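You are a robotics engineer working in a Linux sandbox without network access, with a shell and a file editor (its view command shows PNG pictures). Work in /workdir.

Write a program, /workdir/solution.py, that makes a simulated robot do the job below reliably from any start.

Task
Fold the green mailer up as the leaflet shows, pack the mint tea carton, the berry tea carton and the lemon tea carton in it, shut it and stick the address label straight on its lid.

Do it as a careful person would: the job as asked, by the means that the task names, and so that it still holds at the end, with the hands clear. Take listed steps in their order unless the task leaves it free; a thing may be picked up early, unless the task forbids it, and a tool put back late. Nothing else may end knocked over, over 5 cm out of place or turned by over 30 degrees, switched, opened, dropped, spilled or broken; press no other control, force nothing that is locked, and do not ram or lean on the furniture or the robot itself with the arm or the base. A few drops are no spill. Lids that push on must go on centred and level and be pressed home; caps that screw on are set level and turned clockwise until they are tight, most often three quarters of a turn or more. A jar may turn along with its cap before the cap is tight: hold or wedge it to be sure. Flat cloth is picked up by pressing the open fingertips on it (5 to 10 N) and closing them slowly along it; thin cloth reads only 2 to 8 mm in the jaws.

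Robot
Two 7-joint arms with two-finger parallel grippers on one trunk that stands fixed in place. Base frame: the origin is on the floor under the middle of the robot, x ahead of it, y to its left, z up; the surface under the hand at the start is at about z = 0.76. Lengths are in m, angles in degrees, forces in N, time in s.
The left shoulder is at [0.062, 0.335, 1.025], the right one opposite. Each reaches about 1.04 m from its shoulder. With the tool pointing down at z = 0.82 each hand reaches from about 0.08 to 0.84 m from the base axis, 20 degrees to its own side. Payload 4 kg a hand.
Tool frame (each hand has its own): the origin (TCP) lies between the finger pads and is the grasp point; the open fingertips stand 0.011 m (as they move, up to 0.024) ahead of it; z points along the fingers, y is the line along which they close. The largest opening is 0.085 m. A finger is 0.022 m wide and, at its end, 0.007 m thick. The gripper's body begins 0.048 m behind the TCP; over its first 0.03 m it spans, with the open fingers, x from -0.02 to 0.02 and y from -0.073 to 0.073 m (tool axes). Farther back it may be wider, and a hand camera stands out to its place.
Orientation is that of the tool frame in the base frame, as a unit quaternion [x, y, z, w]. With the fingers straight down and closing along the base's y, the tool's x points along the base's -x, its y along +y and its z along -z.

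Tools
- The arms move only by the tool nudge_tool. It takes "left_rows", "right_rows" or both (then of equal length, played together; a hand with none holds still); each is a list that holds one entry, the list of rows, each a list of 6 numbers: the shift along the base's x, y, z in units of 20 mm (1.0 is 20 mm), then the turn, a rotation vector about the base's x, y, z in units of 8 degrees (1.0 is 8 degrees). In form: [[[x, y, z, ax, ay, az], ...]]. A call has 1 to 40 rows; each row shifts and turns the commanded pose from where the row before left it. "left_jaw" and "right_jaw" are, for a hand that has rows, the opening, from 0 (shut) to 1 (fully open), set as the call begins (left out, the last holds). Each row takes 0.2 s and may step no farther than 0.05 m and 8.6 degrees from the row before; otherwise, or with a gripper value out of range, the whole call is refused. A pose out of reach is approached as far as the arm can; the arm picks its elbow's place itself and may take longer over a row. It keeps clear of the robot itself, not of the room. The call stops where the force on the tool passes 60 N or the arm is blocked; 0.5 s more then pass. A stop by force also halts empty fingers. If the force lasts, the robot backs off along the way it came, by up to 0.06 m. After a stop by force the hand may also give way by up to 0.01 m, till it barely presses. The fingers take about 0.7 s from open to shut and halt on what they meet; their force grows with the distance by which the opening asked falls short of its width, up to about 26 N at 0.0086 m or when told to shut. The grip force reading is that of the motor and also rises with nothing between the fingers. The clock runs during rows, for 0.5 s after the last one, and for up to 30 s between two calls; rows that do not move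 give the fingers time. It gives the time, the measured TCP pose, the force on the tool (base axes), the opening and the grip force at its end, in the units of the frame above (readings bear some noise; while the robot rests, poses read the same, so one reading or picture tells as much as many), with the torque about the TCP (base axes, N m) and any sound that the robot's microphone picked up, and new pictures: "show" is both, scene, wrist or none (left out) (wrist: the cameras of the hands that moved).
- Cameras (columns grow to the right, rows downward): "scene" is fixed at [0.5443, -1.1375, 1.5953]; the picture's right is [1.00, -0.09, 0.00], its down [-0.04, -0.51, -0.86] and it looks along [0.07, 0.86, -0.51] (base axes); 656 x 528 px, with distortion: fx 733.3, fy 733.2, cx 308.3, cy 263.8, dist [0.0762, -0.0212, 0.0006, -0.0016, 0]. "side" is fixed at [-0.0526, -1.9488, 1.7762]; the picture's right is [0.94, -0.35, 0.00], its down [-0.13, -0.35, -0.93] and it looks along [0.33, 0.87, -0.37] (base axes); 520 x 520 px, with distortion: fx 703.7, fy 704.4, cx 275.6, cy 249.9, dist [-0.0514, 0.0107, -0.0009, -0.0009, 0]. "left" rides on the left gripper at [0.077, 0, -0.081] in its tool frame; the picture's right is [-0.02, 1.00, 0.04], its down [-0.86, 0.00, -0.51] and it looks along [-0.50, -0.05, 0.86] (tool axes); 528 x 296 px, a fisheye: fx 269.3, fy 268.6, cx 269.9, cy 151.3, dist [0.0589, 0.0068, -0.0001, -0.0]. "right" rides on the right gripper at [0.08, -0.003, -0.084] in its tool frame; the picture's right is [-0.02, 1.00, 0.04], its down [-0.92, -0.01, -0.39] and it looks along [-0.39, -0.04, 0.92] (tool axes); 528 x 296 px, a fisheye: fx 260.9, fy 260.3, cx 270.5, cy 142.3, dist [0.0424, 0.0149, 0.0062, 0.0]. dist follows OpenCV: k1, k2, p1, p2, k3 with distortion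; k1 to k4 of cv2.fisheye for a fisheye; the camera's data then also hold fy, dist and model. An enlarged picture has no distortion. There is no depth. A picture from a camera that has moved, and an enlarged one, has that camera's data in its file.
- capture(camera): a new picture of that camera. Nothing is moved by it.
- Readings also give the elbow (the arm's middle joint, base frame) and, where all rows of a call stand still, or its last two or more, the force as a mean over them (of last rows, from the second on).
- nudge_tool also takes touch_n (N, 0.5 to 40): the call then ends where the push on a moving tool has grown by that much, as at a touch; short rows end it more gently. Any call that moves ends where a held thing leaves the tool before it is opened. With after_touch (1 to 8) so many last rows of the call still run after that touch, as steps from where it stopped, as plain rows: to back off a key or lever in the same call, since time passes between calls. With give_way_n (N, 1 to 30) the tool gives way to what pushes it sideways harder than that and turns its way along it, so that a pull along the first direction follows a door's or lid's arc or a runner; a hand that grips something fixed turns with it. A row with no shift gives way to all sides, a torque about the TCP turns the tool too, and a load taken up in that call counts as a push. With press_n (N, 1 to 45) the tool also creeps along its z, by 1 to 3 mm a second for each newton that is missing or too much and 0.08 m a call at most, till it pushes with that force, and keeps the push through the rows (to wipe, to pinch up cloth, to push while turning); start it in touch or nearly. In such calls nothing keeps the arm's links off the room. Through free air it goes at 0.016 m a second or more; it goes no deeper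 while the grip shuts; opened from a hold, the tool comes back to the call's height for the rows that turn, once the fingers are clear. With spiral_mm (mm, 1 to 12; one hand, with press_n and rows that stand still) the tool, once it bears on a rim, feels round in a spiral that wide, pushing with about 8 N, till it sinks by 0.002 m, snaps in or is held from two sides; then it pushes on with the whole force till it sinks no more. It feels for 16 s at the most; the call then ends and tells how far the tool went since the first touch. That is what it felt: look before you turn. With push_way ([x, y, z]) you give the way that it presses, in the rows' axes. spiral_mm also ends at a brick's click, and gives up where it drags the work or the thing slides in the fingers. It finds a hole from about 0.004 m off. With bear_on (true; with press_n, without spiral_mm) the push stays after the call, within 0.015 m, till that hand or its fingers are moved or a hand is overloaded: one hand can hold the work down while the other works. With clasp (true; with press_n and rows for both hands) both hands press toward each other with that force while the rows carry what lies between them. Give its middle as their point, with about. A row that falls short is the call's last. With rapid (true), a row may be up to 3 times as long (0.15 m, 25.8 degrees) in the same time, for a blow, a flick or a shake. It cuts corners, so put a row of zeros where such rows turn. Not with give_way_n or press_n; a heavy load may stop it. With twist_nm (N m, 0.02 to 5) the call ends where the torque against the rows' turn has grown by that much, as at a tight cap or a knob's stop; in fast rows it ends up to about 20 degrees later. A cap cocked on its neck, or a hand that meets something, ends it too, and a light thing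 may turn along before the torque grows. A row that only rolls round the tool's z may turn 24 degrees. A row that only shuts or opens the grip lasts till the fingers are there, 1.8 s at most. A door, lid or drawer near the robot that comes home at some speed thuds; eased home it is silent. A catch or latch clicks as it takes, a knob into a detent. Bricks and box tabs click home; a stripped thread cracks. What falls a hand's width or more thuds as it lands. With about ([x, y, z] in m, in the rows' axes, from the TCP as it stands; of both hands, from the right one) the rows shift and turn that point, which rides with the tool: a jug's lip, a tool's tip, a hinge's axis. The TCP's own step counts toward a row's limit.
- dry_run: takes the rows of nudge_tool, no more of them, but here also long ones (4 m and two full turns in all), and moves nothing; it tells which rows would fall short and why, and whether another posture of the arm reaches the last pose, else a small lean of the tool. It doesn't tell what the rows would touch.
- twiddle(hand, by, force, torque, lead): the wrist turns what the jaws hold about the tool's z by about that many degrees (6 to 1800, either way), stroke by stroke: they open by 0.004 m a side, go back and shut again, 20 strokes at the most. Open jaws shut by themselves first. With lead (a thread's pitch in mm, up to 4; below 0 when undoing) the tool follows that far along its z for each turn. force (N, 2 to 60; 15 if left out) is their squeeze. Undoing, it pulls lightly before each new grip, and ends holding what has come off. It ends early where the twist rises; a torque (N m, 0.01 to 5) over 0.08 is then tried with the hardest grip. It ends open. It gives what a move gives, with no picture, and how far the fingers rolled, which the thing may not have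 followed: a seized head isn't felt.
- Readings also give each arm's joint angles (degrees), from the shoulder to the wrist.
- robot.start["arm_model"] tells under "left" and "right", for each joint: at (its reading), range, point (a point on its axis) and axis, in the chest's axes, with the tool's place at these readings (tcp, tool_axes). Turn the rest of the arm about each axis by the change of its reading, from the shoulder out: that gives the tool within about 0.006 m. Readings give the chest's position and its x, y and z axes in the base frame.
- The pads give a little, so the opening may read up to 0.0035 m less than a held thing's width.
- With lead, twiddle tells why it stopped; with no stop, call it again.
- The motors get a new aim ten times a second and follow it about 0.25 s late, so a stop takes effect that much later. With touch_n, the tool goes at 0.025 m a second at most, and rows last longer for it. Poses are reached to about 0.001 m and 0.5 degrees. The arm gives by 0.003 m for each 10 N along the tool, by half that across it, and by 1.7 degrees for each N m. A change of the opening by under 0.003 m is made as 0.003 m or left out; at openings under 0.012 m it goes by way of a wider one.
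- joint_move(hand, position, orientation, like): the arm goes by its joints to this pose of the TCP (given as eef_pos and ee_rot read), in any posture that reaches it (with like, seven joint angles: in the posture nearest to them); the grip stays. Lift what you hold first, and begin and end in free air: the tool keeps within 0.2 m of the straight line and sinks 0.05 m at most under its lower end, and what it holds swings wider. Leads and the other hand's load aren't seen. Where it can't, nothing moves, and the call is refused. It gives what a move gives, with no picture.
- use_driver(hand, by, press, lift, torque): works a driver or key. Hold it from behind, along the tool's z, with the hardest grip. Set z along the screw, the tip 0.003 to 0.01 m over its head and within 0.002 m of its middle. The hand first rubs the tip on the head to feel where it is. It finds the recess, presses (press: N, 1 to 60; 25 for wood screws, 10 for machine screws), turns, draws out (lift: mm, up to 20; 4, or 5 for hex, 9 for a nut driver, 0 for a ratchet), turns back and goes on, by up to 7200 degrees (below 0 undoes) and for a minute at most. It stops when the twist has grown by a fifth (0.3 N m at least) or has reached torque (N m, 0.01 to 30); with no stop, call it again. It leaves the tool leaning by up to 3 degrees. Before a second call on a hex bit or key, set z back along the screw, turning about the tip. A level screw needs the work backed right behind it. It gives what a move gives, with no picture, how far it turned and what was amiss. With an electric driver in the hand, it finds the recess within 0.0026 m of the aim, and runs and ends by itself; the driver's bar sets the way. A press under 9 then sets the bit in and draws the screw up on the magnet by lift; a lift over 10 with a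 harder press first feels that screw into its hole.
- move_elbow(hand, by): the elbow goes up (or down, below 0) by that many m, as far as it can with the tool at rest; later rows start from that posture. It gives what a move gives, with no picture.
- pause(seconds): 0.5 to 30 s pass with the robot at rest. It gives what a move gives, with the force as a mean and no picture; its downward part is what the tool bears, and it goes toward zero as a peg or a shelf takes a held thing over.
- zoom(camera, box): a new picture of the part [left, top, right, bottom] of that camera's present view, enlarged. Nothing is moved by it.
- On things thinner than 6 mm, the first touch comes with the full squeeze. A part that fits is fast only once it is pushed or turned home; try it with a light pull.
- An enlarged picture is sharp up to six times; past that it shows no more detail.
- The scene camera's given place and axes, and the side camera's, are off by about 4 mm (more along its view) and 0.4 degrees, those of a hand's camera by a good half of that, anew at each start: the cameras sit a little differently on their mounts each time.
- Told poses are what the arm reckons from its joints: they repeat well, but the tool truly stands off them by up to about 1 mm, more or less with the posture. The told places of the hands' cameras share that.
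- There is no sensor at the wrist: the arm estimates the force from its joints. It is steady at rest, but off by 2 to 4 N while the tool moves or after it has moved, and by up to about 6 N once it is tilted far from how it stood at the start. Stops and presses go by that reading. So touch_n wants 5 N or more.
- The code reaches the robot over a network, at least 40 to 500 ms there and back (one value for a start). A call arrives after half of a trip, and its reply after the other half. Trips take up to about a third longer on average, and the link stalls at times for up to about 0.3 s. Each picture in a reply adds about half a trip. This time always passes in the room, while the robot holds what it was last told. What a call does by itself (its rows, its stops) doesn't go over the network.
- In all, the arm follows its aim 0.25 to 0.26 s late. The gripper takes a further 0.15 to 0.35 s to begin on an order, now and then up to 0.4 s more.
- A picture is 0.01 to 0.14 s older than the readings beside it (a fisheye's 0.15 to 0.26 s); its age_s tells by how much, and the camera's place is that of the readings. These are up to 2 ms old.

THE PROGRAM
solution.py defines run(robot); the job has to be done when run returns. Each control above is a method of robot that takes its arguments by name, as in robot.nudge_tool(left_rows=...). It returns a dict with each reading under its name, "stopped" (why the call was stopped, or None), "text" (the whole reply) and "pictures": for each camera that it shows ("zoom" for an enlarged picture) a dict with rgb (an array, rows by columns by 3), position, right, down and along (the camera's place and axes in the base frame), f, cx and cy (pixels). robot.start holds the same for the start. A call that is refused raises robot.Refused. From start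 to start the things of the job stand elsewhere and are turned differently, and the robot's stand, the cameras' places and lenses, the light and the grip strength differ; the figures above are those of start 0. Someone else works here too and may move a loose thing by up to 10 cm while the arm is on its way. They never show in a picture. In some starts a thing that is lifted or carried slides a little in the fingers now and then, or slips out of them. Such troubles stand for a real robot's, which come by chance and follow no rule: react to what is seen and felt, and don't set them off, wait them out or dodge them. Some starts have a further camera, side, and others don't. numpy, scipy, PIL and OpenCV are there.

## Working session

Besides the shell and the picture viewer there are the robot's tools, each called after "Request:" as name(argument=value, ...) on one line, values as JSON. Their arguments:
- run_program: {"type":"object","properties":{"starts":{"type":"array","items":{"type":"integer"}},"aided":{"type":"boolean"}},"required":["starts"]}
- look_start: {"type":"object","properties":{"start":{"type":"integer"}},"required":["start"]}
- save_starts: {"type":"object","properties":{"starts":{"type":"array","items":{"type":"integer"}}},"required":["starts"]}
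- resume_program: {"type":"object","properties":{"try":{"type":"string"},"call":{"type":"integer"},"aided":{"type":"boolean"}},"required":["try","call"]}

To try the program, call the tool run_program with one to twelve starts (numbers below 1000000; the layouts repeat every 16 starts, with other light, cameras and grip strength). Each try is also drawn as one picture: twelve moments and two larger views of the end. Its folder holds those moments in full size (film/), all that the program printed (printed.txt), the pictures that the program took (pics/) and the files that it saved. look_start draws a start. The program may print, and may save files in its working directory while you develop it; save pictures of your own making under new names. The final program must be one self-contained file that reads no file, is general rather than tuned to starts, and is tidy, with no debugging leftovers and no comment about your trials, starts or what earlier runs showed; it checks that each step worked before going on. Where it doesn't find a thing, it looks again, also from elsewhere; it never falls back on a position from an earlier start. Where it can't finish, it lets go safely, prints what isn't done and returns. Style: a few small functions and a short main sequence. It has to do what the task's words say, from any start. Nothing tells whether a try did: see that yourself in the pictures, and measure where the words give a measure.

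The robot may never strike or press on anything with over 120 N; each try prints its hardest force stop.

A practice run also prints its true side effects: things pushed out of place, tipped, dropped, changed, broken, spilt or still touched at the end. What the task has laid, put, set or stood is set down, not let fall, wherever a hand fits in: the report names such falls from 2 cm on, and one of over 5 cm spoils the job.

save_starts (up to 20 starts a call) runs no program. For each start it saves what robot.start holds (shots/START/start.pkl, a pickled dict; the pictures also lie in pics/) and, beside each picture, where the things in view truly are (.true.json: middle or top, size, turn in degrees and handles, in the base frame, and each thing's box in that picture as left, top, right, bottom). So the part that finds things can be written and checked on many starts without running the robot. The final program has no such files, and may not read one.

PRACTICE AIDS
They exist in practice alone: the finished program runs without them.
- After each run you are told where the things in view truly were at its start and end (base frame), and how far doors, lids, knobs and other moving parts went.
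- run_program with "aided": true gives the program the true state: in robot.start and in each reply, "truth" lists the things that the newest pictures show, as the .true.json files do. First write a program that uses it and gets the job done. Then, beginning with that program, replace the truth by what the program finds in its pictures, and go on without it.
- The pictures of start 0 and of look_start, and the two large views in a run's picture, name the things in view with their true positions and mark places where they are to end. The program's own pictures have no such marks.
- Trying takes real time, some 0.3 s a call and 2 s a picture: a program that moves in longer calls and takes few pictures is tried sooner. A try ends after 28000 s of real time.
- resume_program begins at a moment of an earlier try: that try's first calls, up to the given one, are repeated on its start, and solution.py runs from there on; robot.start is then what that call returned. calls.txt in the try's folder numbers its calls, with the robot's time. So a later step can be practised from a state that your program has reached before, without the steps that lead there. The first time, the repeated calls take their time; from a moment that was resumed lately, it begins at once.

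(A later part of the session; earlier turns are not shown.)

Request:
run_program(starts=[18,19,21,23,24,27,29,30], aided=true)

```text
start 18: the program ran to its end; ended at 922 s after 359 calls; force stops 0; side effects: none; picture: runs/054_start18/film.png
truly, at the start (base frame, m): green mailer middle [0.609, 0.132, 0.761], turned -104.0 degrees; mint tea carton middle [0.607, 0.449, 0.776], turned 102.0 degrees; green mailer inside top [0.613, 0.131, 0.763], turned -104.0 degrees; berry tea carton middle [0.689, 0.449, 0.776], turned 100.0 degrees; lemon tea carton middle [0.524, 0.421, 0.776], turned -74.0 degrees; address label middle [0.565, -0.19, 0.835], turned -93.0 degrees; green mailer right front ear middle [0.498, 0.048, 0.761], turned to -0.0 degrees (shut 90.0, open 0.0); green mailer right inner wall middle [0.56, -0.059, 0.761], turned to 0.0 degrees (shut 90.0, open 0.0); green mailer right wall top middle [0.569, -0.023, 0.761], turned to 0.0 degrees (shut 90.0, open 0.0); tea carton board middle [0.601, 0.439, 0.764], turned 103.0 degrees; green mailer right outer wall middle [0.579, 0.013, 0.761], turned to -0.0 degrees (shut 90.0, open 0.0); green mailer front wall middle [0.524, 0.153, 0.761], turned to 0.0 degrees (shut 90.0, open 0.0); water jug middle [0.737, 0.662, 0.865], turned 71.0 degrees; green mailer right back ear middle [0.666, 0.005, 0.761], turned to 0.0 degrees (shut 90.0, open 0.0); label feeder middle [0.613, -0.192, 0.797], turned -93.0 degrees; green mailer left inner wall middle [0.658, 0.322, 0.761], turned to 0.0 degrees (shut 90.0, open 0.0)
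truly, at the end (base frame, m): green mailer middle [0.653, 0.004, 0.761], turned -65.0 degrees; mint tea carton middle [0.643, 0.008, 0.771], turned 24.0 degrees; green mailer inside top [0.657, 0.006, 0.763], turned -65.0 degrees; berry tea carton middle [0.64, 0.009, 0.787], turned 25.0 degrees; lemon tea carton middle [0.641, 0.008, 0.803], turned -156.0 degrees; address label middle [0.565, -0.19, 0.835], turned -93.0 degrees; green mailer left lid wing middle [0.646, 0.103, 0.882], turned to 50.5 degrees (shut 90.0, open 0.0); green mailer right lid wing middle [0.727, -0.067, 0.882], turned to 41.8 degrees (shut 90.0, open 0.0); green mailer tuck flap middle [0.68, 0.016, 0.952], turned to 54.5 degrees (shut 90.0, open 0.0); green mailer right wall top middle [0.689, -0.073, 0.83], turned to 85.2 degrees (shut 90.0, open 0.0); green mailer left wall top middle [0.617, 0.081, 0.83], turned to 85.4 degrees (shut 90.0, open 0.0); label feeder middle [0.613, -0.192, 0.797], turned -93.0 degrees; green mailer lid middle [0.702, 0.027, 0.882], turned to -0.5 degrees (shut 90.0, open 0.0); green mailer right front ear middle [0.661, -0.086, 0.794], turned to 89.5 degrees (shut 90.0, open 0.0); green mailer right outer wall middle [0.69, -0.076, 0.795], turned to 89.6 degrees (shut 90.0, open 0.0); green mailer right inner wall middle [0.687, -0.07, 0.796], turned to 94.1 degrees (shut 90.0, open 0.0)
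truly, parts that move: green mailer right front ear turns from 90 (shut) to 0 (open) degrees: -0 at the start, -23.2 to 150.5 on the way, 89.5 at the end; green mailer right inner wall turns from 90 (shut) to 0 (open) degrees: 0 at the start, 0 to 106.4 on the way, 94.1 at the end; green mailer right wall top turns from 90 (shut) to 0 (open) degrees: 0 at the start, 0 to 98 on the way, 85.2 at the end; green mailer right outer wall turns from 90 (shut) to 0 (open) degrees: -0 at the start, -0 to 89.9 on the way, 89.6 at the end; green mailer front wall turns from 90 (shut) to 0 (open) degrees: 0 at the start, 0 to 144.9 on the way, 89.2 at the end; green mailer right back ear turns from 90 (shut) to 0 (open) degrees: 0 at the start, -6.1 to 152.9 on the way, 89.5 at the end; green mailer left inner wall turns from 90 (shut) to 0 (open) degrees: 0 at the start, 0 to 107.8 on the way, 94 at the end; green mailer left front ear turns from 90 (shut) to 0 (open) degrees: -0 at the start, -23.2 to 151.1 on the way, 89.5 at the end

start 19: the program ran to its end; ended at 823 s after 329 calls; force stops 0; side effects: parcel lid is still touched; parcel right side is still touched; parcel right roll is still touched; picture: runs/054_start19/film.png
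truly, at the start (base frame, m): green mailer middle [0.606, 0.152, 0.763], turned -126.0 degrees; mint tea carton middle [0.66, 0.441, 0.778], turned -76.0 degrees; green mailer inside top [0.609, 0.15, 0.765], turned -126.0 degrees; berry tea carton middle [0.504, 0.409, 0.778], turned -69.0 degrees; lemon tea carton middle [0.596, 0.42, 0.778], turned -79.0 degrees; address label middle [0.506, -0.268, 0.837], turned -110.0 degrees; tea carton board middle [0.584, 0.421, 0.766], turned -82.0 degrees; green mailer left front ear middle [0.599, 0.291, 0.763], turned to -0.0 degrees (shut 90.0, open 0.0); green mailer right inner wall middle [0.492, -0.007, 0.763], turned to 0.0 degrees (shut 90.0, open 0.0); green mailer right wall top middle [0.513, 0.022, 0.763], turned to 0.0 degrees (shut 90.0, open 0.0); green mailer right front ear middle [0.472, 0.114, 0.763], turned to -0.0 degrees (shut 90.0, open 0.0); green mailer right outer wall middle [0.535, 0.053, 0.763], turned to -0.0 degrees (shut 90.0, open 0.0); water jug middle [0.77, 0.617, 0.867], turned 70.0 degrees; green mailer front wall middle [0.535, 0.204, 0.763], turned to 0.0 degrees (shut 90.0, open 0.0); green mailer left inner wall middle [0.721, 0.312, 0.763], turned to 0.0 degrees (shut 90.0, open 0.0); green mailer left wall top middle [0.699, 0.282, 0.763], turned to 0.0 degrees (shut 90.0, open 0.0)
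truly, at the end (base frame, m): green mailer middle [0.579, 0.003, 0.763], turned -92.0 degrees; mint tea carton middle [0.584, 0.005, 0.773], turned 178.0 degrees; green mailer inside top [0.583, 0.003, 0.765], turned -92.0 degrees; berry tea carton middle [0.584, 0.006, 0.79], turned 178.0 degrees; lemon tea carton middle [0.585, 0.006, 0.807], turned 177.0 degrees; address label middle [0.506, -0.268, 0.837], turned -110.0 degrees; green mailer right wall top middle [0.576, -0.082, 0.832], turned to 84.4 degrees (shut 90.0, open 0.0); green mailer tuck flap middle [0.533, 0.005, 0.851], turned to 106.9 degrees (shut 90.0, open 0.0); green mailer right lid wing middle [0.571, -0.074, 0.834], turned to 88.6 degrees (shut 90.0, open 0.0); green mailer lid middle [0.585, 0.003, 0.856], turned to 60.8 degrees (shut 90.0, open 0.0); green mailer right outer wall middle [0.576, -0.085, 0.798], turned to 89.6 degrees (shut 90.0, open 0.0); green mailer right inner wall middle [0.576, -0.078, 0.799], turned to 95.0 degrees (shut 90.0, open 0.0); green mailer right back ear middle [0.605, -0.083, 0.796], turned to 89.5 degrees (shut 90.0, open 0.0); green mailer right front ear middle [0.545, -0.081, 0.796], turned to 89.5 degrees (shut 90.0, open 0.0); green mailer front wall middle [0.524, 0.005, 0.797], turned to 89.4 degrees (shut 90.0, open 0.0); green mailer left lid wing middle [0.576, 0.081, 0.834], turned to 88.6 degrees (shut 90.0, open 0.0)
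truly, parts that move: green mailer left front ear turns from 90 (shut) to 0 (open) degrees: -0 at the start, -17.7 to 150.9 on the way, 89.5 at the end; green mailer right inner wall turns from 90 (shut) to 0 (open) degrees: 0 at the start, 0 to 100.7 on the way, 95 at the end; green mailer right wall top turns from 90 (shut) to 0 (open) degrees: 0 at the start, 0 to 98 on the way, 84.4 at the end; green mailer right front ear turns from 90 (shut) to 0 (open) degrees: -0 at the start, -17.7 to 150.8 on the way, 89.5 at the end; green mailer right outer wall turns from 90 (shut) to 0 (open) degrees: -0 at the start, -0 to 89.7 on the way, 89.6 at the end; green mailer front wall turns from 90 (shut) to 0 (open) degrees: 0 at the start, 0 to 142.9 on the way, 89.4 at the end; green mailer left inner wall turns from 90 (shut) to 0 (open) degrees: 0 at the start, 0 to 101.7 on the way, 94.9 at the end; green mailer left wall top turns from 90 (shut) to 0 (open) degrees: 0 at the start, 0 to 96 on the way, 84.5 at the end

start 21: the program ran to its end; ended at 898 s after 340 calls; force stops 0; side effects: none; picture: runs/054_start21/film.png
truly, at the start (base frame, m): green mailer middle [0.551, 0.019, 0.77], turned -120.0 degrees; mint tea carton middle [0.57, 0.39, 0.784], turned 27.0 degrees; green mailer inside top [0.555, 0.017, 0.771], turned -120.0 degrees; berry tea carton middle [0.658, 0.421, 0.784], turned -57.0 degrees; lemon tea carton middle [0.492, 0.357, 0.784], turned -70.0 degrees; address label middle [0.539, -0.262, 0.843], turned -123.0 degrees; tea carton board middle [0.57, 0.39, 0.772], turned -67.0 degrees; green mailer right front ear middle [0.422, -0.031, 0.77], turned to -0.0 degrees (shut 90.0, open 0.0); green mailer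 right wall top middle [0.471, -0.119, 0.77], turned to 0.0 degrees (shut 90.0, open 0.0); green mailer right outer wall middle [0.49, -0.086, 0.77], turned to -0.0 degrees (shut 90.0, open 0.0); green mailer right inner wall middle [0.452, -0.15, 0.77], turned to 0.0 degrees (shut 90.0, open 0.0); green mailer front wall middle [0.476, 0.064, 0.77], turned to 0.0 degrees (shut 90.0, open 0.0); green mailer left front ear middle [0.531, 0.157, 0.77], turned to -0.0 degrees (shut 90.0, open 0.0); water jug middle [0.682, 0.596, 0.873], turned 60.0 degrees; green mailer right back ear middle [0.571, -0.118, 0.77], turned to 0.0 degrees (shut 90.0, open 0.0); green mailer left inner wall middle [0.65, 0.189, 0.77], turned to 0.0 degrees (shut 90.0, open 0.0)
truly, at the end (base frame, m): green mailer middle [0.594, 0.02, 0.77], turned -80.0 degrees; mint tea carton middle [0.597, 0.022, 0.78], turned 10.0 degrees; green mailer inside top [0.598, 0.021, 0.771], turned -80.0 degrees; berry tea carton middle [0.59, 0.023, 0.798], turned -170.0 degrees; lemon tea carton middle [0.584, 0.023, 0.815], turned -169.0 degrees; address label middle [0.539, -0.262, 0.843], turned -123.0 degrees; green mailer left lid wing middle [0.612, 0.118, 0.889], turned to 50.5 degrees (shut 90.0, open 0.0); green mailer tuck flap middle [0.629, 0.026, 0.967], turned to 35.3 degrees (shut 90.0, open 0.0); green mailer right lid wing middle [0.644, -0.065, 0.89], turned to 52.1 degrees (shut 90.0, open 0.0); green mailer lid middle [0.647, 0.029, 0.89], turned to 1.9 degrees (shut 90.0, open 0.0); green mailer left wall top middle [0.579, 0.104, 0.838], turned to 82.8 degrees (shut 90.0, open 0.0); green mailer right wall top middle [0.609, -0.064, 0.838], turned to 83.7 degrees (shut 90.0, open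 0.0); green mailer left back ear middle [0.609, 0.109, 0.803], turned to 89.5 degrees (shut 90.0, open 0.0); green mailer left outer wall middle [0.579, 0.107, 0.804], turned to 89.6 degrees (shut 90.0, open 0.0); green mailer left inner wall middle [0.58, 0.1, 0.805], turned to 96.6 degrees (shut 90.0, open 0.0); green mailer left front ear middle [0.549, 0.099, 0.803], turned to 89.5 degrees (shut 90.0, open 0.0)
truly, parts that move: green mailer right front ear turns from 90 (shut) to 0 (open) degrees: -0 at the start, -14.8 to 149.9 on the way, 89.5 at the end; green mailer right wall top turns from 90 (shut) to 0 (open) degrees: 0 at the start, 0 to 98 on the way, 83.7 at the end; green mailer right outer wall turns from 90 (shut) to 0 (open) degrees: -0 at the start, -0 to 89.9 on the way, 89.6 at the end; green mailer right inner wall turns from 90 (shut) to 0 (open) degrees: 0 at the start, 0 to 106.6 on the way, 95.7 at the end; green mailer front wall turns from 90 (shut) to 0 (open) degrees: 0 at the start, 0 to 142.1 on the way, 89.1 at the end; green mailer left front ear turns from 90 (shut) to 0 (open) degrees: -0 at the start, -14.8 to 150.8 on the way, 89.5 at the end; green mailer right back ear turns from 90 (shut) to 0 (open) degrees: 0 at the start, -7.5 to 153.6 on the way, 89.5 at the end; green mailer left inner wall turns from 90 (shut) to 0 (open) degrees: 0 at the start, 0 to 110 on the way, 96.6 at the end

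start 23: the program ran to its end; ended at 341 s after 135 calls; force stops 0; side effects: none; picture: runs/054_start23/film.png
truly, at the start (base frame, m): green mailer middle [0.474, 0.017, 0.753], turned -82.0 degrees; mint tea carton middle [0.5, 0.342, 0.768], turned 167.0 degrees; green mailer inside top [0.478, 0.017, 0.755], turned -82.0 degrees; berry tea carton middle [0.405, 0.372, 0.768], turned 99.0 degrees; lemon tea carton middle [0.583, 0.36, 0.768], turned 84.0 degrees; address label middle [0.474, -0.358, 0.827], turned -99.0 degrees; green mailer left inner wall middle [0.447, 0.212, 0.753], turned to 0.0 degrees (shut 90.0, open 0.0); tea carton board middle [0.494, 0.364, 0.756], turned -85.0 degrees; green mailer front wall middle [0.388, 0.005, 0.753], turned to 0.0 degrees (shut 90.0, open 0.0); green mailer left wall top middle [0.452, 0.175, 0.753], turned to 0.0 degrees (shut 90.0, open 0.0); green mailer right front ear middle [0.404, -0.103, 0.753], turned to -0.0 degrees (shut 90.0, open 0.0); green mailer left outer wall middle [0.458, 0.138, 0.753], turned to -0.0 degrees (shut 90.0, open 0.0); green mailer right outer wall middle [0.491, -0.105, 0.753], turned to -0.0 degrees (shut 90.0, open 0.0); green mailer left back ear middle [0.545, 0.137, 0.753], turned to 0.0 degrees (shut 90.0, open 0.0); green mailer left front ear middle [0.374, 0.113, 0.753], turned to -0.0 degrees (shut 90.0, open 0.0); green mailer right wall top middle [0.496, -0.142, 0.753], turned to 0.0 degrees (shut 90.0, open 0.0)
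truly, at the end (base frame, m): green mailer middle [0.521, -0.001, 0.754], turned -90.0 degrees; mint tea carton middle [0.5, 0.342, 0.768], turned 167.0 degrees; green mailer inside top [0.525, -0.001, 0.755], turned -90.0 degrees; berry tea carton middle [0.405, 0.372, 0.768], turned 99.0 degrees; lemon tea carton middle [0.583, 0.36, 0.768], turned 84.0 degrees; address label middle [0.474, -0.358, 0.827], turned -99.0 degrees; green mailer right lid wing middle [0.629, -0.103, 0.856], turned to -0.2 degrees (shut 90.0, open 0.0); green mailer left lid wing middle [0.629, 0.101, 0.856], turned to 1.1 degrees (shut 90.0, open 0.0); green mailer right front ear middle [0.463, -0.11, 0.786], turned to -0.4 degrees (shut 90.0, open 0.0); green mailer left front ear middle [0.463, 0.108, 0.786], turned to -0.2 degrees (shut 90.0, open 0.0); green mailer right back ear middle [0.587, -0.11, 0.784], turned to -9.8 degrees (shut 90.0, open 0.0); green mailer left back ear middle [0.587, 0.107, 0.784], turned to -9.8 degrees (shut 90.0, open 0.0); green mailer left inner wall middle [0.521, 0.195, 0.755], turned to 1.1 degrees (shut 90.0, open 0.0); green mailer right wall top middle [0.52, -0.161, 0.754], turned to 0.0 degrees (shut 90.0, open 0.0); green mailer left wall top middle [0.521, 0.159, 0.754], turned to 1.1 degrees (shut 90.0, open 0.0); green mailer right inner wall middle [0.52, -0.198, 0.754], turned to -0.0 degrees (shut 90.0, open 0.0)
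truly, parts that move: green mailer left inner wall turns from 90 (shut) to 0 (open) degrees: 0 at the start, 0 to 3.9 on the way, 1.1 at the end; green mailer front wall turns from 90 (shut) to 0 (open) degrees: 0 at the start, 0 to 141.8 on the way, 83.9 at the end; green mailer left wall top turns from 90 (shut) to 0 (open) degrees: 0 at the start, 0 to 4.9 on the way, 1.1 at the end; green mailer right front ear turns from 90 (shut) to 0 (open) degrees: -0 at the start, -14.1 to -0 on the way, -0.4 at the end; green mailer left outer wall turns from 90 (shut) to 0 (open) degrees: -0 at the start, -0 to 2.5 on the way, 0.3 at the end; green mailer right outer wall turns from 90 (shut) to 0 (open) degrees: -0 at the start, -0 to 0.2 on the way, -0 at the end; green mailer left back ear turns from 90 (shut) to 0 (open) degrees: 0 at the start, -9.8 to 0.5 on the way, -9.8 at the end; green mailer left front ear turns from 90 (shut) to 0 (open) degrees: -0 at the start, -14.1 to -0 on the way, -0.2 at the end

start 24: the program ran to its end; ended at 712 s after 294 calls; force stops 0; side effects: none; picture: runs/054_start24/film.png
truly, at the start (base frame, m): green mailer middle [0.482, 0.087, 0.763], turned -123.0 degrees; mint tea carton middle [0.355, 0.358, 0.779], turned 136.0 degrees; green mailer inside top [0.485, 0.085, 0.764], turned -123.0 degrees; berry tea carton middle [0.413, 0.391, 0.779], turned 123.0 degrees; lemon tea carton middle [0.5, 0.378, 0.779], turned 114.0 degrees; address label middle [0.445, -0.289, 0.837], turned -76.0 degrees; green mailer right wall top middle [0.396, -0.047, 0.763], turned to 0.0 degrees (shut 90.0, open 0.0); green mailer right outer wall middle [0.416, -0.016, 0.763], turned to -0.0 degrees (shut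 90.0, open 0.0); green mailer right inner wall middle [0.376, -0.078, 0.763], turned to 0.0 degrees (shut 90.0, open 0.0); green mailer right front ear middle [0.35, 0.042, 0.763], turned to -0.0 degrees (shut 90.0, open 0.0); green mailer right back ear middle [0.496, -0.051, 0.763], turned to 0.0 degrees (shut 90.0, open 0.0); green mailer front wall middle [0.408, 0.134, 0.763], turned to 0.0 degrees (shut 90.0, open 0.0); green mailer back wall middle [0.556, 0.04, 0.763], turned to -0.0 degrees (shut 90.0, open 0.0); water jug middle [0.613, 0.638, 0.866], turned 112.0 degrees; tea carton board middle [0.429, 0.377, 0.766], turned -75.0 degrees; green mailer right lid wing middle [0.574, -0.092, 0.763], turned to 0.0 degrees (shut 90.0, open 0.0)
truly, at the end (base frame, m): green mailer middle [0.518, 0.056, 0.763], turned -90.0 degrees; mint tea carton middle [0.522, 0.054, 0.773], turned 0.0 degrees; green mailer inside top [0.522, 0.056, 0.764], turned -90.0 degrees; berry tea carton middle [0.522, 0.055, 0.792], turned 1.0 degrees; lemon tea carton middle [0.5, 0.378, 0.779], turned 114.0 degrees; address label middle [0.445, -0.289, 0.837], turned -76.0 degrees; green mailer tuck flap middle [0.634, 0.055, 0.952], turned to -0.0 degrees (shut 90.0, open 0.0); green mailer lid middle [0.597, 0.056, 0.878], turned to -25.8 degrees (shut 90.0, open 0.0); green mailer left lid wing middle [0.596, 0.158, 0.878], turned to 1.2 degrees (shut 90.0, open 0.0); green mailer right lid wing middle [0.597, -0.047, 0.877], turned to -0.8 degrees (shut 90.0, open 0.0); green mailer left wall top middle [0.518, 0.141, 0.831], turned to 82.6 degrees (shut 90.0, open 0.0); green mailer right wall top middle [0.518, -0.03, 0.831], turned to 83.0 degrees (shut 90.0, open 0.0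); green mailer back wall middle [0.573, 0.056, 0.797], turned to 89.3 degrees (shut 90.0, open 0.0); green mailer left inner wall middle [0.518, 0.137, 0.798], turned to 96.7 degrees (shut 90.0, open 0.0); green mailer left back ear middle [0.549, 0.141, 0.796], turned to 89.5 degrees (shut 90.0, open 0.0); green mailer left outer wall middle [0.518, 0.144, 0.797], turned to 89.6 degrees (shut 90.0, open 0.0)
truly, parts that move: green mailer right wall top turns from 90 (shut) to 0 (open) degrees: 0 at the start, 0 to 98.1 on the way, 83 at the end; green mailer right outer wall turns from 90 (shut) to 0 (open) degrees: -0 at the start, -0 to 89.7 on the way, 89.6 at the end; green mailer right inner wall turns from 90 (shut) to 0 (open) degrees: 0 at the start, 0 to 100.6 on the way, 96.3 at the end; green mailer right front ear turns from 90 (shut) to 0 (open) degrees: -0 at the start, -14.5 to 151.2 on the way, 89.5 at the end; green mailer right back ear turns from 90 (shut) to 0 (open) degrees: 0 at the start, -6.3 to 152.8 on the way, 89.5 at the end; green mailer front wall turns from 90 (shut) to 0 (open) degrees: 0 at the start, 0 to 142 on the way, 89.3 at the end; green mailer back wall turns from 90 (shut) to 0 (open) degrees: -0 at the start, -0.5 to 137.7 on the way, 89.3 at the end; green mailer right lid wing turns from 90 (shut) to 0 (open) degrees: 0 at the start, -1.1 to 0.4 on the way, -0.8 at the end

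start 27: the program ran to its end; ended at 934 s after 378 calls; force stops 1, the hardest at 71 N; side effects: parcel label is still touched; parcel lid is still touched; parcel flap is still touched; picture: runs/054_start27/film.png
truly, at the start (base frame, m): green mailer middle [0.439, 0.116, 0.763], turned -120.0 degrees; mint tea carton middle [0.347, 0.399, 0.777], turned 78.0 degrees; green mailer inside top [0.442, 0.114, 0.764], turned -120.0 degrees; berry tea carton middle [0.422, 0.415, 0.777], turned 97.0 degrees; lemon tea carton middle [0.489, 0.436, 0.777], turned 95.0 degrees; address label middle [0.388, -0.254, 0.836], turned -92.0 degrees; water jug middle [0.654, 0.652, 0.866], turned 157.0 degrees; green mailer right outer wall middle [0.377, 0.011, 0.763], turned to -0.0 degrees (shut 90.0, open 0.0); green mailer right wall top middle [0.358, -0.022, 0.763], turned to 0.0 degrees (shut 90.0, open 0.0); green mailer right front ear middle [0.309, 0.066, 0.763], turned to -0.0 degrees (shut 90.0, open 0.0); green mailer right inner wall middle [0.339, -0.053, 0.763], turned to 0.0 degrees (shut 90.0, open 0.0); green mailer right back ear middle [0.459, -0.021, 0.763], turned to 0.0 degrees (shut 90.0, open 0.0); green mailer front wall middle [0.363, 0.161, 0.763], turned to 0.0 degrees (shut 90.0, open 0.0); green mailer back wall middle [0.515, 0.072, 0.763], turned to -0.0 degrees (shut 90.0, open 0.0); tea carton board middle [0.422, 0.415, 0.765], turned -83.0 degrees; green mailer right lid wing middle [0.538, -0.06, 0.763], turned to 0.0 degrees (shut 90.0, open 0.0)
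truly, at the end (base frame, m): green mailer middle [0.577, 0.025, 0.763], turned -79.0 degrees; mint tea carton middle [0.578, 0.027, 0.772], turned 11.0 degrees; green mailer inside top [0.581, 0.025, 0.764], turned -79.0 degrees; berry tea carton middle [0.57, 0.03, 0.788], turned 12.0 degrees; lemon tea carton middle [0.57, 0.03, 0.804], turned 12.0 degrees; address label middle [0.599, 0.005, 0.841], turned -77.0 degrees; green mailer tuck flap middle [0.617, 0.032, 0.965], turned to -1.7 degrees (shut 90.0, open 0.0); green mailer right wall top middle [0.592, -0.059, 0.831], turned to 85.7 degrees (shut 90.0, open 0.0); green mailer right lid wing middle [0.622, -0.061, 0.881], turned to 52.8 degrees (shut 90.0, open 0.0); green mailer lid middle [0.625, 0.034, 0.883], turned to 5.7 degrees (shut 90.0, open 0.0); green mailer right inner wall middle [0.592, -0.055, 0.798], turned to 93.7 degrees (shut 90.0, open 0.0); green mailer right outer wall middle [0.593, -0.062, 0.797], turned to 89.6 degrees (shut 90.0, open 0.0); green mailer right front ear middle [0.562, -0.065, 0.795], turned to 89.5 degrees (shut 90.0, open 0.0); green mailer right back ear middle [0.622, -0.054, 0.795], turned to 89.5 degrees (shut 90.0, open 0.0); green mailer front wall middle [0.523, 0.015, 0.796], turned to 89.4 degrees (shut 90.0, open 0.0); green mailer back wall middle [0.63, 0.035, 0.797], turned to 90.1 degrees (shut 90.0, open 0.0)
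truly, parts that move: green mailer right outer wall turns from 90 (shut) to 0 (open) degrees: -0 at the start, -0 to 89.7 on the way, 89.6 at the end; green mailer right wall top turns from 90 (shut) to 0 (open) degrees: 0 at the start, 0 to 98.1 on the way, 85.7 at the end; green mailer right front ear turns from 90 (shut) to 0 (open) degrees: -0 at the start, -17.4 to 150.1 on the way, 89.5 at the end; green mailer right inner wall turns from 90 (shut) to 0 (open) degrees: 0 at the start, 0 to 100.6 on the way, 93.7 at the end; green mailer right back ear turns from 90 (shut) to 0 (open) degrees: 0 at the start, -7.5 to 153.3 on the way, 89.5 at the end; green mailer front wall turns from 90 (shut) to 0 (open) degrees: 0 at the start, 0 to 142.8 on the way, 89.4 at the end; green mailer back wall turns from 90 (shut) to 0 (open) degrees: -0 at the start, -0 to 138.7 on the way, 90.1 at the end; green mailer right lid wing turns from 90 (shut) to 0 (open) degrees: 0 at the start, -4 to 92.4 on the way, 52.8 at the end

start 29: the program ran to its end; ended at 1009 s after 375 calls; force stops 0; side effects: none; picture: runs/054_start29/film.png
truly, at the start (base frame, m): green mailer middle [0.501, 0.053, 0.753], turned -137.0 degrees; mint tea carton middle [0.571, 0.385, 0.768], turned -148.0 degrees; green mailer inside top [0.503, 0.05, 0.754], turned -137.0 degrees; berry tea carton middle [0.478, 0.403, 0.768], turned -99.0 degrees; lemon tea carton middle [0.404, 0.407, 0.768], turned -129.0 degrees; address label middle [0.494, -0.385, 0.827], turned -51.0 degrees; green mailer right lid wing middle [0.544, -0.144, 0.753], turned to 0.0 degrees (shut 90.0, open 0.0); green mailer right back ear middle [0.479, -0.084, 0.753], turned to 0.0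 degrees (shut 90.0, open 0.0); green mailer lid middle [0.619, -0.075, 0.753], turned to -0.0 degrees (shut 90.0, open 0.0); green mailer back wall middle [0.56, -0.012, 0.753], turned to -0.0 degrees (shut 90.0, open 0.0); tea carton board middle [0.486, 0.392, 0.756], turned -95.0 degrees; green mailer tuck flap middle [0.675, -0.136, 0.753], turned to -0.0 degrees (shut 90.0, open 0.0); green mailer right outer wall middle [0.411, -0.03, 0.753], turned to -0.0 degrees (shut 90.0, open 0.0); green mailer right wall top middle [0.383, -0.055, 0.753], turned to 0.0 degrees (shut 90.0, open 0.0); green mailer right inner wall middle [0.356, -0.08, 0.753], turned to 0.0 degrees (shut 90.0, open 0.0); green mailer left lid wing middle [0.694, -0.006, 0.753], turned to 0.0 degrees (shut 90.0, open 0.0)
truly, at the end (base frame, m): green mailer middle [0.639, -0.004, 0.753], turned -59.0 degrees; mint tea carton middle [0.636, 0.002, 0.763], turned -148.0 degrees; green mailer inside top [0.642, -0.002, 0.754], turned -59.0 degrees; berry tea carton middle [0.627, -0.002, 0.78], turned -147.0 degrees; lemon tea carton middle [0.626, -0.002, 0.797], turned -147.0 degrees; address label middle [0.494, -0.385, 0.827], turned -51.0 degrees; green mailer left lid wing middle [0.623, 0.095, 0.874], turned to 51.4 degrees (shut 90.0, open 0.0); green mailer right lid wing middle [0.733, -0.065, 0.874], turned to 19.0 degrees (shut 90.0, open 0.0); green mailer tuck flap middle [0.67, 0.015, 0.944], turned to 54.6 degrees (shut 90.0, open 0.0); green mailer right wall top middle [0.683, -0.077, 0.821], turned to 85.4 degrees (shut 90.0, open 0.0); green mailer lid middle [0.688, 0.026, 0.873], turned to -3.1 degrees (shut 90.0, open 0.0); green mailer right front ear middle [0.656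, -0.093, 0.786], turned to 89.5 degrees (shut 90.0, open 0.0); green mailer left wall top middle [0.594, 0.069, 0.821], turned to 83.6 degrees (shut 90.0, open 0.0); green mailer right outer wall middle [0.684, -0.08, 0.787], turned to 89.6 degrees (shut 90.0, open 0.0); green mailer right inner wall middle [0.681, -0.074, 0.788], turned to 93.9 degrees (shut 90.0, open 0.0); green mailer left back ear middle [0.62, 0.085, 0.786], turned to 89.5 degrees (shut 90.0, open 0.0)
truly, parts that move: green mailer right lid wing turns from 90 (shut) to 0 (open) degrees: 0 at the start, -1.3 to 91.9 on the way, 19 at the end; green mailer right back ear turns from 90 (shut) to 0 (open) degrees: 0 at the start, -6.8 to 153.1 on the way, 89.5 at the end; green mailer lid turns from 90 (shut) to 0 (open) degrees: -0 at the start, -48.8 to 45 on the way, -3.1 at the end; green mailer back wall turns from 90 (shut) to 0 (open) degrees: -0 at the start, -0.7 to 138.3 on the way, 89.7 at the end; green mailer tuck flap turns from 90 (shut) to 0 (open) degrees: -0 at the start, -0 to 122.8 on the way, 54.6 at the end; green mailer right outer wall turns from 90 (shut) to 0 (open) degrees: -0 at the start, -0 to 89.9 on the way, 89.6 at the end; green mailer right wall top turns from 90 (shut) to 0 (open) degrees: 0 at the start, 0 to 98.1 on the way, 85.4 at the end; green mailer right inner wall turns from 90 (shut) to 0 (open) degrees: 0 at the start, 0 to 106.5 on the way, 93.9 at the end

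start 30: the program ran to its end; ended at 467 s after 167 calls; force stops 0; side effects: none; picture: runs/054_start30/film.png
truly, at the start (base frame, m): green mailer middle [0.503, 0.05, 0.755], turned -107.0 degrees; mint tea carton middle [0.406, 0.409, 0.771], turned 162.0 degrees; green mailer inside top [0.507, 0.049, 0.757], turned -107.0 degrees; berry tea carton middle [0.387, 0.33, 0.771], turned 136.0 degrees; lemon tea carton middle [0.428, 0.482, 0.771], turned -15.0 degrees; address label middle [0.43, -0.241, 0.829], turned -102.0 degrees; green mailer right front ear middle [0.388, -0.029, 0.755], turned to -0.0 degrees (shut 90.0, open 0.0); green mailer front wall middle [0.419, 0.076, 0.755], turned to 0.0 degrees (shut 90.0, open 0.0); green mailer right outer wall middle [0.467, -0.067, 0.755], turned to -0.0 degrees (shut 90.0, open 0.0); tea carton board middle [0.408, 0.402, 0.758], turned 158.0 degrees; green mailer right wall top middle [0.456, -0.103, 0.755], turned to 0.0 degrees (shut 90.0, open 0.0); green mailer right inner wall middle [0.445, -0.138, 0.755], turned to 0.0 degrees (shut 90.0, open 0.0); green mailer right back ear middle [0.554, -0.08, 0.755], turned to 0.0 degrees (shut 90.0, open 0.0); green mailer left front ear middle [0.453, 0.179, 0.755], turned to -0.0 degrees (shut 90.0, open 0.0); green mailer back wall middle [0.587, 0.024, 0.755], turned to -0.0 degrees (shut 90.0, open 0.0); water jug middle [0.568, 0.615, 0.859], turned 120.0 degrees
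truly, at the end (base frame, m): green mailer middle [0.519, 0.066, 0.755], turned -90.0 degrees; mint tea carton middle [0.406, 0.409, 0.771], turned 162.0 degrees; green mailer inside top [0.523, 0.066, 0.757], turned -90.0 degrees; berry tea carton middle [0.387, 0.33, 0.771], turned 136.0 degrees; lemon tea carton middle [0.428, 0.482, 0.771], turned -15.0 degrees; address label middle [0.43, -0.241, 0.829], turned -102.0 degrees; green mailer left lid wing middle [0.637, 0.169, 0.854], turned to 1.1 degrees (shut 90.0, open 0.0); green mailer right lid wing middle [0.638, -0.035, 0.854], turned to -0.8 degrees (shut 90.0, open 0.0); green mailer right front ear middle [0.487, -0.019, 0.79], turned to 88.5 degrees (shut 90.0, open 0.0); green mailer left front ear middle [0.486, 0.152, 0.79], turned to 87.9 degrees (shut 90.0, open 0.0); green mailer left back ear middle [0.565, 0.158, 0.794], turned to 72.8 degrees (shut 90.0, open 0.0); green mailer right back ear middle [0.564, -0.018, 0.795], turned to 90.1 degrees (shut 90.0, open 0.0); green mailer left inner wall middle [0.519, 0.263, 0.757], turned to 1.0 degrees (shut 90.0, open 0.0); green mailer left wall top middle [0.519, 0.226, 0.755], turned to 1.0 degrees (shut 90.0, open 0.0); green mailer right wall top middle [0.52, -0.094, 0.755], turned to 0.0 degrees (shut 90.0, open 0.0); green mailer right inner wall middle [0.52, -0.13, 0.755], turned to -0.0 degrees (shut 90.0, open 0.0)
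truly, parts that move: green mailer right front ear turns from 90 (shut) to 0 (open) degrees: -0 at the start, -16.5 to 150.1 on the way, 88.5 at the end; green mailer front wall turns from 90 (shut) to 0 (open) degrees: 0 at the start, 0 to 142.5 on the way, 84.7 at the end; green mailer right outer wall turns from 90 (shut) to 0 (open) degrees: -0 at the start, -0 to 0.4 on the way, 0 at the end; green mailer right wall top turns from 90 (shut) to 0 (open) degrees: 0 at the start, 0 to 0.1 on the way, 0 at the end; green mailer right inner wall turns from 90 (shut) to 0 (open) degrees: 0 at the start, 0 to 0 on the way, -0 at the end; green mailer right back ear turns from 90 (shut) to 0 (open) degrees: 0 at the start, -6.2 to 153 on the way, 90.1 at the end; green mailer left front ear turns from 90 (shut) to 0 (open) degrees: -0 at the start, -16.5 to 149.3 on the way, 87.9 at the end; green mailer back wall turns from 90 (shut) to 0 (open) degrees: -0 at the start, -0.4 to 137.7 on the way, 67.3 at the end
```

```bash
cd /workdir
for s in 23 30 24; do echo == $s; grep -v "see mailer" runs/054_start$s/log.txt | grep -B2 -E "TROUBLE|RETRY" | grep -v '^--' | cut -c1-175 | head -12; done
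```

```text
== 23
   ! 72 nudge_tool ['left hand out of reach, approached as far as the arm can: row 6 (row 6: joint 1, 7 at its end (1 is at the shoulder); short by 0.005 m and 0.0 degrees']
#73 taken l F(-2,-2,-2) e(12,-0,115) w0.0 box(1,0,2,0,t0) B=78 F=88 lid=-32 Rbe=-10  lj1=175 lj7=-175
   TROUBLE fold_ears the fingers missed the card
   ! 88 nudge_tool ['left hand out of reach, approached as far as the arm can: row 6 (row 6: joint 1, 7 at its end (1 is at the shoulder); short by 0.003 m and 0.0 degrees']
#89 taken l F(-1,-1,-1) e(12,-1,113) w0.0 box(1,1,2,0,t1) B=77 F=87 lid=-31 Rbe=-10  lj1=175 lj7=-175
   TROUBLE fold_ears the fingers missed the card
   ! 104 nudge_tool ['left hand out of reach, approached as far as the arm can: row 1 (row 1: joint 1, 7 at its end (1 is at the shoulder); short by 0.005 m and 2.0 degrees']
#105 taken l F(-2,-2,0) e(12,-1,59) w0.0 box(0,0,2,0,t0) B=76 F=88 Lbe=-10 Rbe=-10  lj1=176 lj7=-175
   TROUBLE fold_ears the fingers missed the card
   ! 120 nudge_tool ['left hand out of reach, approached as far as the arm can: row 1 (row 1: joint 1, 7 at its end (1 is at the shoulder); short by 0.004 m and 1.0 degrees']
#121 taken l F(-3,-3,-2) e(11,-0,59) w0.0 box(1,0,2,0,t0) B=76 F=88 Lbe=-10 Rbe=-10  lj1=176 lj7=-175
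   TROUBLE fold_ears the fingers missed the card
== 30
#121 taken r F(-1,-0,2) e(0,-0,1) w2.6 box(-1,-1,3,-0,t0) B=70 F=88 Lbe=73 lid=-23 
   ! 123 nudge_tool ['the left upper arm leant on something, up to 65 N', 'hardest press of base, trunk or arm so far: 65 N', 'stops so far: 1', 'stopped in row 19 (left hand)
   TROUBLE raise_side something is in a hand's way
   ! 133 nudge_tool ['hardest press of base, trunk or arm so far: 65 N', 'stops so far: 1']
   ! 134 nudge_tool ['the left upper arm leant on something, up to 58 N', 'hardest press of base, trunk or arm so far: 65 N', 'stops so far: 2', 'stopped in row 18 (left hand)
   TROUBLE raise_side something is in a hand's way
   ! 144 nudge_tool ['hardest press of base, trunk or arm so far: 65 N', 'stops so far: 2']
   ! 145 nudge_tool ['the left upper arm leant on something, up to 67 N', 'hardest press of base, trunk or arm so far: 67 N', 'stops so far: 3', 'stopped in row 18 (left hand)
   TROUBLE raise_side something is in a hand's way
   ! 155 nudge_tool ['hardest press of base, trunk or arm so far: 67 N', 'stops so far: 3']
   ! 156 nudge_tool ['the left upper arm leant on something, up to 58 N', 'hardest press of base, trunk or arm so far: 67 N', 'stops so far: 4', 'stopped in row 18 (left hand)
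   TROUBLE raise_side something is in a hand's way
== 24
#254 set [ 0.3  4.4 42.9] l F(-0,0,1) e(0,0,0) w44.5 box(-2,0,1,-0,t0) B=89 F=89 
#259 [27] see berry t q=0.00 [ 29.9 -26.1  37.  -50. ] err [-30.8 -30.   -1.7  39.2] tilt 0 size 76x45 [71. 40.]
   RETRY pack_carton the berry tea carton does not lie in its place
#271 [31] see berry t q=0.00 [-357.8   50.8   25.   -50.2] err [ 51.2 356.6 -13.7  39. ] tilt 0 size 76x45 [71. 40.]
#274 [32] see berry t q=0.00 [-14.3 169.3  25.  -50.2] err [165.2  11.6 -13.7  39. ] tilt 0 size 76x45 [71. 40.]
   RETRY pack_carton the berry tea carton was not found
#286 [36] see berry t q=0.00 [-306.5  116.6   25.   -50.2] err [116.3 304.5 -13.7  39. ] tilt 0 size 76x45 [71. 40.]
#289 [37] see berry t q=0.00 [-121.1 -244.3   25.   -40.2] err [-246.9  123.8  -13.7   49. ] tilt 0 size 76x45 [71. 40.]
   RETRY pack_carton the berry tea carton was not found
```

```bash
cd /workdir && for s in 18 19 21 27 29; do echo == $s; tac runs/054_start$s/log.txt | awk '/see lemon/{exit} 1' | tac | tail -n +3 | grep -v -E "^#[0-9]+ (held|taken)" | awk '{print} /see mailer/{exit}' | sed 's/F=[0-9]* //; s/B=[0-9]* //; s/ nudge_tool//' | cut -c1-125; done
```

```text
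== 18
#288 lid r F(0,-1,5) e(0,1,1) w2.9 box(-1,2,2,-0,t1) lid=-10 
#290 tuck l F(1,2,-0) e(-0,2,2) w0.0 box(2,-4,1,3,t0) lid=-9 tuck=82 
#292 free l F(-2,0,-1) e(0,-1,-1) w0.0 box(1,0,2,1,t0) lid=-10 tuck=48 
#301 wings r F(6,0,-0) e(1,0,-1) w2.9 box(-0,1,1,-0,t0) Lw=91 Rw=90 tuck=48 
#302 wings r F(5,0,-1) e(-1,-0,0) w2.9 box(-1,0,1,0,t0) Lw=92 Rw=91 
#304 free l F(-2,-0,-3) e(1,-1,1) w18.0 box(-3,1,2,-1,t0) Lw=88 lid=46 Rw=90 tuck=48  lj4=141
   ! 305 ["left hand out of reach, approached as far as the arm can: row 2 (row 2: the arm would meet the robot's body; short
#305 astride l F(-4,-0,-2) e(-108,-62,-31) w49.9 box(-1,-2,2,0,t0) Lw=88 lid=46 Rw=91 tuck=47  lj4=142
#307 free r F(-2,1,2) e(-1,-0,-1) w18.0 box(-1,-2,1,1,t0) Lw=86 Rw=85 tuck=47  lj4=142 rj4=140
#310 pinned [84.2 13.1 71.8] r F(-0,2,28) e(0,0,0) w0.0 box(-1,-2,2,1,t0) Lw=86 lid=25 Rw=85  lj4=141
#311 in l F(-2,-0,-1) e(-1,1,0) w49.9 box(-1,-2,1,0,t0) lid=-9 Rw=66 
#312 down l F(-1,-0,-1) e(1,0,-1) w49.9 box(-1,-2,1,0,t0) lid=-9 Rw=66 
#313 pressed [ -5.7 -29.4  49.9] l F(1,2,12) e(0,0,0) w50.8 box(-1,-2,1,0,t0) Rw=66 
#322 [33] see mailer q=0.47 [588.2  22.1 759.9 -79. ] err [-1.2 -0.6 -0.1 -0. ] tilt 0 lid=90 tuck=90 Lw=90 Rw=90 | Lw=52 Rw=
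== 19
#299 lid r F(-0,-2,-2) e(1,-0,1) w3.3 box(0,1,3,-0,t1) lid=-9 
#301 tuck l F(2,4,6) e(1,2,2) w0.0 box(8,-11,2,8,t0) lid=-9 Rw=7 tuck=78 
#303 free l F(1,-1,2) e(-1,-1,-4) w0.0 box(3,-2,3,2,t1) lid=-9 tuck=45 
#312 wings r F(2,1,0) e(1,-1,-0) w3.0 box(0,1,3,-0,t0) Lw=91 Rw=90 tuck=45 
#313 wings r F(3,0,-0) e(-0,1,-0) w3.3 box(1,2,3,0,t0) Lw=90 Rw=92 
#315 free l F(-1,-1,7) e(2,0,-2) w18.1 box(-3,3,4,-1,t1) Lw=88 lid=46 Rw=90 tuck=45  lj4=138 lj7=-170
#316 astride l F(1,-2,-1) e(-2,1,1) w50.0 box(-5,2,5,-2,t1) Lw=88 lid=46 Rw=89 tuck=33 
#318 free r F(-1,-0,-1) e(-1,-0,-1) w18.1 box(-3,2,2,-2,t0) Lw=88 lid=45 Rw=88 tuck=34  rj4=140
#321 pinned [83.1 13.7 70.8] r F(-0,1,29) e(0,0,0) w0.0 box(-3,2,2,-2,t0) Lw=88 lid=44 Rw=88 tuck=35 
#322 in l F(3,1,4) e(0,1,1) w51.1 box(-3,2,2,-2,t0) Lw=89 lid=62 Rw=89 tuck=110 
   ! 323 ['stopped in row 4 (left hand): the held thing left the tool; the commanded pose is now the measured one']
Refused: row 1 steps farther than a row can; nothing moved ['run1249', 'main1290', 'shut_mailer1003', 'fold624', 'shut_lid996
      all: Lw=89 lid=61 Rw=89 tuck=107
RESULT mint  [ -2.   5.  20. -90.] t0 berry [ -3.   5.  37. -90.] t0 lemon [ -3.   6.  54. -91.] t0 addre [273. -63.  76. -18
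== 21
#294 lid r F(1,4,-1) e(-0,-0,0) w3.2 box(0,2,3,-0,t1) lid=-10 
#296 tuck l F(2,4,4) e(1,1,3) w0.0 box(6,-9,2,6,t0) lid=-9 Rw=6 tuck=78 
#298 free l F(0,-0,0) e(-1,-1,-2) w0.0 box(3,-1,3,1,t1) lid=-9 tuck=45 
#307 wings r F(3,2,0) e(1,0,-0) w2.7 box(2,0,2,-0,t0) Lw=91 Rw=92 tuck=45 
#308 wings r F(1,0,5) e(0,0,0) w2.7 box(2,1,3,0,t1) Lw=90 Rw=92 
#310 free l F(2,1,4) e(0,-1,0) w18.0 box(-1,4,3,-1,t1) Lw=88 lid=46 Rw=90 tuck=45  lj4=141
   ! 311 ["left hand out of reach, approached as far as the arm can: row 2 (row 2: the arm would meet the robot's body; short
#311 astride l F(-0,-0,3) e(-106,-62,-32) w50.0 box(-1,2,3,-1,t1) Lw=88 lid=46 Rw=90 tuck=42  lj4=142
#313 free r F(-2,-1,4) e(-0,-0,-1) w18.0 box(-2,1,2,-1,t0) Lw=82 Rw=81  lj4=142 rj4=140
#316 pinned [83.9 13.3 71.2] r F(1,4,29) e(0,0,0) w0.0 box(-2,1,2,-1,t0) Lw=82 lid=20 Rw=81  lj4=142
#317 in l F(-0,-0,1) e(-1,1,-1) w50.0 box(-2,1,2,-1,t0) lid=-7 Rw=65 
#318 down l F(0,0,-0) e(-0,-0,-0) w50.0 box(-2,1,2,-1,t0) lid=-7 Rw=65 
#319 pressed [ -4.8 -28.7  54.6] l F(1,3,12) e(0,0,0) w51.2 box(-2,1,2,-1,t0) Rw=65 
#327 [34] see mailer q=0.53 [592.6  22.6 768.  -80.3] err [-2.8 -0.9 -0.  -0.3] tilt 0 lid=90 tuck=90 Lw=90 Rw=90 | Lw=50 Rw=
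== 27
#305 lid r F(0,4,-2) e(-0,-0,0) w3.2 box(0,0,2,0,t1) lid=-9 
#307 tuck l F(2,3,6) e(1,2,2) w0.0 box(5,-8,2,5,t0) lid=-9 Rw=5 tuck=80 
#309 free l F(1,-1,3) e(-1,-2,-2) w0.0 box(2,-2,2,1,t0) lid=-9 tuck=46 
#318 wings r F(2,1,-2) e(1,0,-0) w2.7 box(1,1,2,0,t0) Lw=91 Rw=91 tuck=46 
   ! 319 ['the right forearm leant on something, up to 14 N']
#319 wings r F(7,1,0) e(-1,-0,0) w3.2 box(0,2,2,0,t1) Lw=91 Rw=92 
#321 free l F(-0,-1,-1) e(3,0,-2) w18.1 box(-2,2,2,0,t1) Lw=88 lid=46 Rw=91 tuck=46  lj4=141
   ! 322 ["left hand out of reach, approached as far as the arm can: row 2 (row 2: the arm would meet the robot's body; short
#322 astride l F(-2,-2,-2) e(-105,-61,-33) w50.0 box(-2,0,2,0,t1) Lw=88 lid=46 Rw=91 tuck=42  lj4=142
#324 free r F(3,1,-0) e(-1,0,-0) w18.1 box(-3,0,2,-1,t0) Lw=82 Rw=81  lj4=142 rj4=139
#327 pinned [83.9 13.4 70.7] r F(-1,4,29) e(0,0,0) w0.0 box(-3,0,2,-1,t0) Lw=82 lid=20 Rw=81  lj4=142
#328 in l F(-0,-1,1) e(-0,-1,1) w50.0 box(-3,0,2,-1,t0) lid=-8 Rw=63 
#329 down l F(0,0,2) e(1,0,-1) w50.0 box(-3,0,2,-1,t0) lid=-8 Rw=63 
#330 pressed [ -4.1 -30.5  51. ] l F(1,1,6) e(0,0,0) w50.0 box(-3,0,2,-1,t0) Rw=63 
#338 [35] see mailer q=0.55 [590.4  25.3 760.8 -79.8] err [ 0.4 -1.6 -0.2  0.2] tilt 0 lid=86 tuck=90 Lw=90 Rw=90 | Lw=52 Rw=
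== 29
#295 lid r F(1,1,-0) e(-1,-0,-0) w2.9 box(-1,2,3,0,t1) lid=-9 
#297 tuck l F(-1,2,3) e(1,0,2) w0.0 box(3,-4,2,3,t0) lid=-9 Rw=3 tuck=83 
#299 free l F(-1,0,-1) e(-1,-1,-1) w0.0 box(0,2,3,0,t1) lid=-10 tuck=48 
#308 wings r F(4,-1,-0) e(0,-0,-0) w2.9 box(1,1,3,0,t1) Lw=91 Rw=91 tuck=48 
   ! 309 ['the right forearm leant on something, up to 16 N']
#309 wings r F(1,-2,2) e(0,0,-0) w2.9 box(1,0,3,0,t0) Lw=90 Rw=92 
#311 free l F(-0,3,1) e(3,-0,-1) w18.0 box(-2,2,3,0,t1) Lw=88 lid=45 Rw=90 tuck=48  lj4=140
   ! 312 ["left hand out of reach, approached as far as the arm can: row 3 (row 3: the arm would meet the robot's body; short
#312 astride l F(-3,2,-2) e(-104,-61,-7) w49.5 box(-5,1,7,-1,t3) Lw=88 lid=45 Rw=88 tuck=26  lj4=141
#314 free r F(-3,-1,1) e(0,-1,0) w18.0 box(-2,-5,2,3,t0) Lw=86 Rw=85 tuck=39  lj4=141 rj4=140
#317 pinned [83.9 13.1 70.9] r F(-1,-2,30) e(0,0,0) w0.0 box(-2,-5,2,3,t0) Lw=85 lid=24 Rw=84 tuck=39  lj4=141
#318 in l F(0,-1,2) e(1,-1,-1) w49.9 box(-2,-5,2,3,t0) lid=-17 Rw=57 
#319 down l F(-2,-0,1) e(1,0,-0) w49.9 box(-2,-5,2,3,t0) Rw=57 
#320 pressed [ -4.6 -29.3  52.7] l F(0,4,11) e(0,0,0) w50.8 box(-2,-5,2,3,t0) Rw=57 
#328 [34] see mailer q=0.39 [599.7  14.3 751.4 -76.3] err [ 0.3 -1.5  0.4 -0.3] tilt 0 lid=90 tuck=90 Lw=90 Rw=90 | Lw=52 lid
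```

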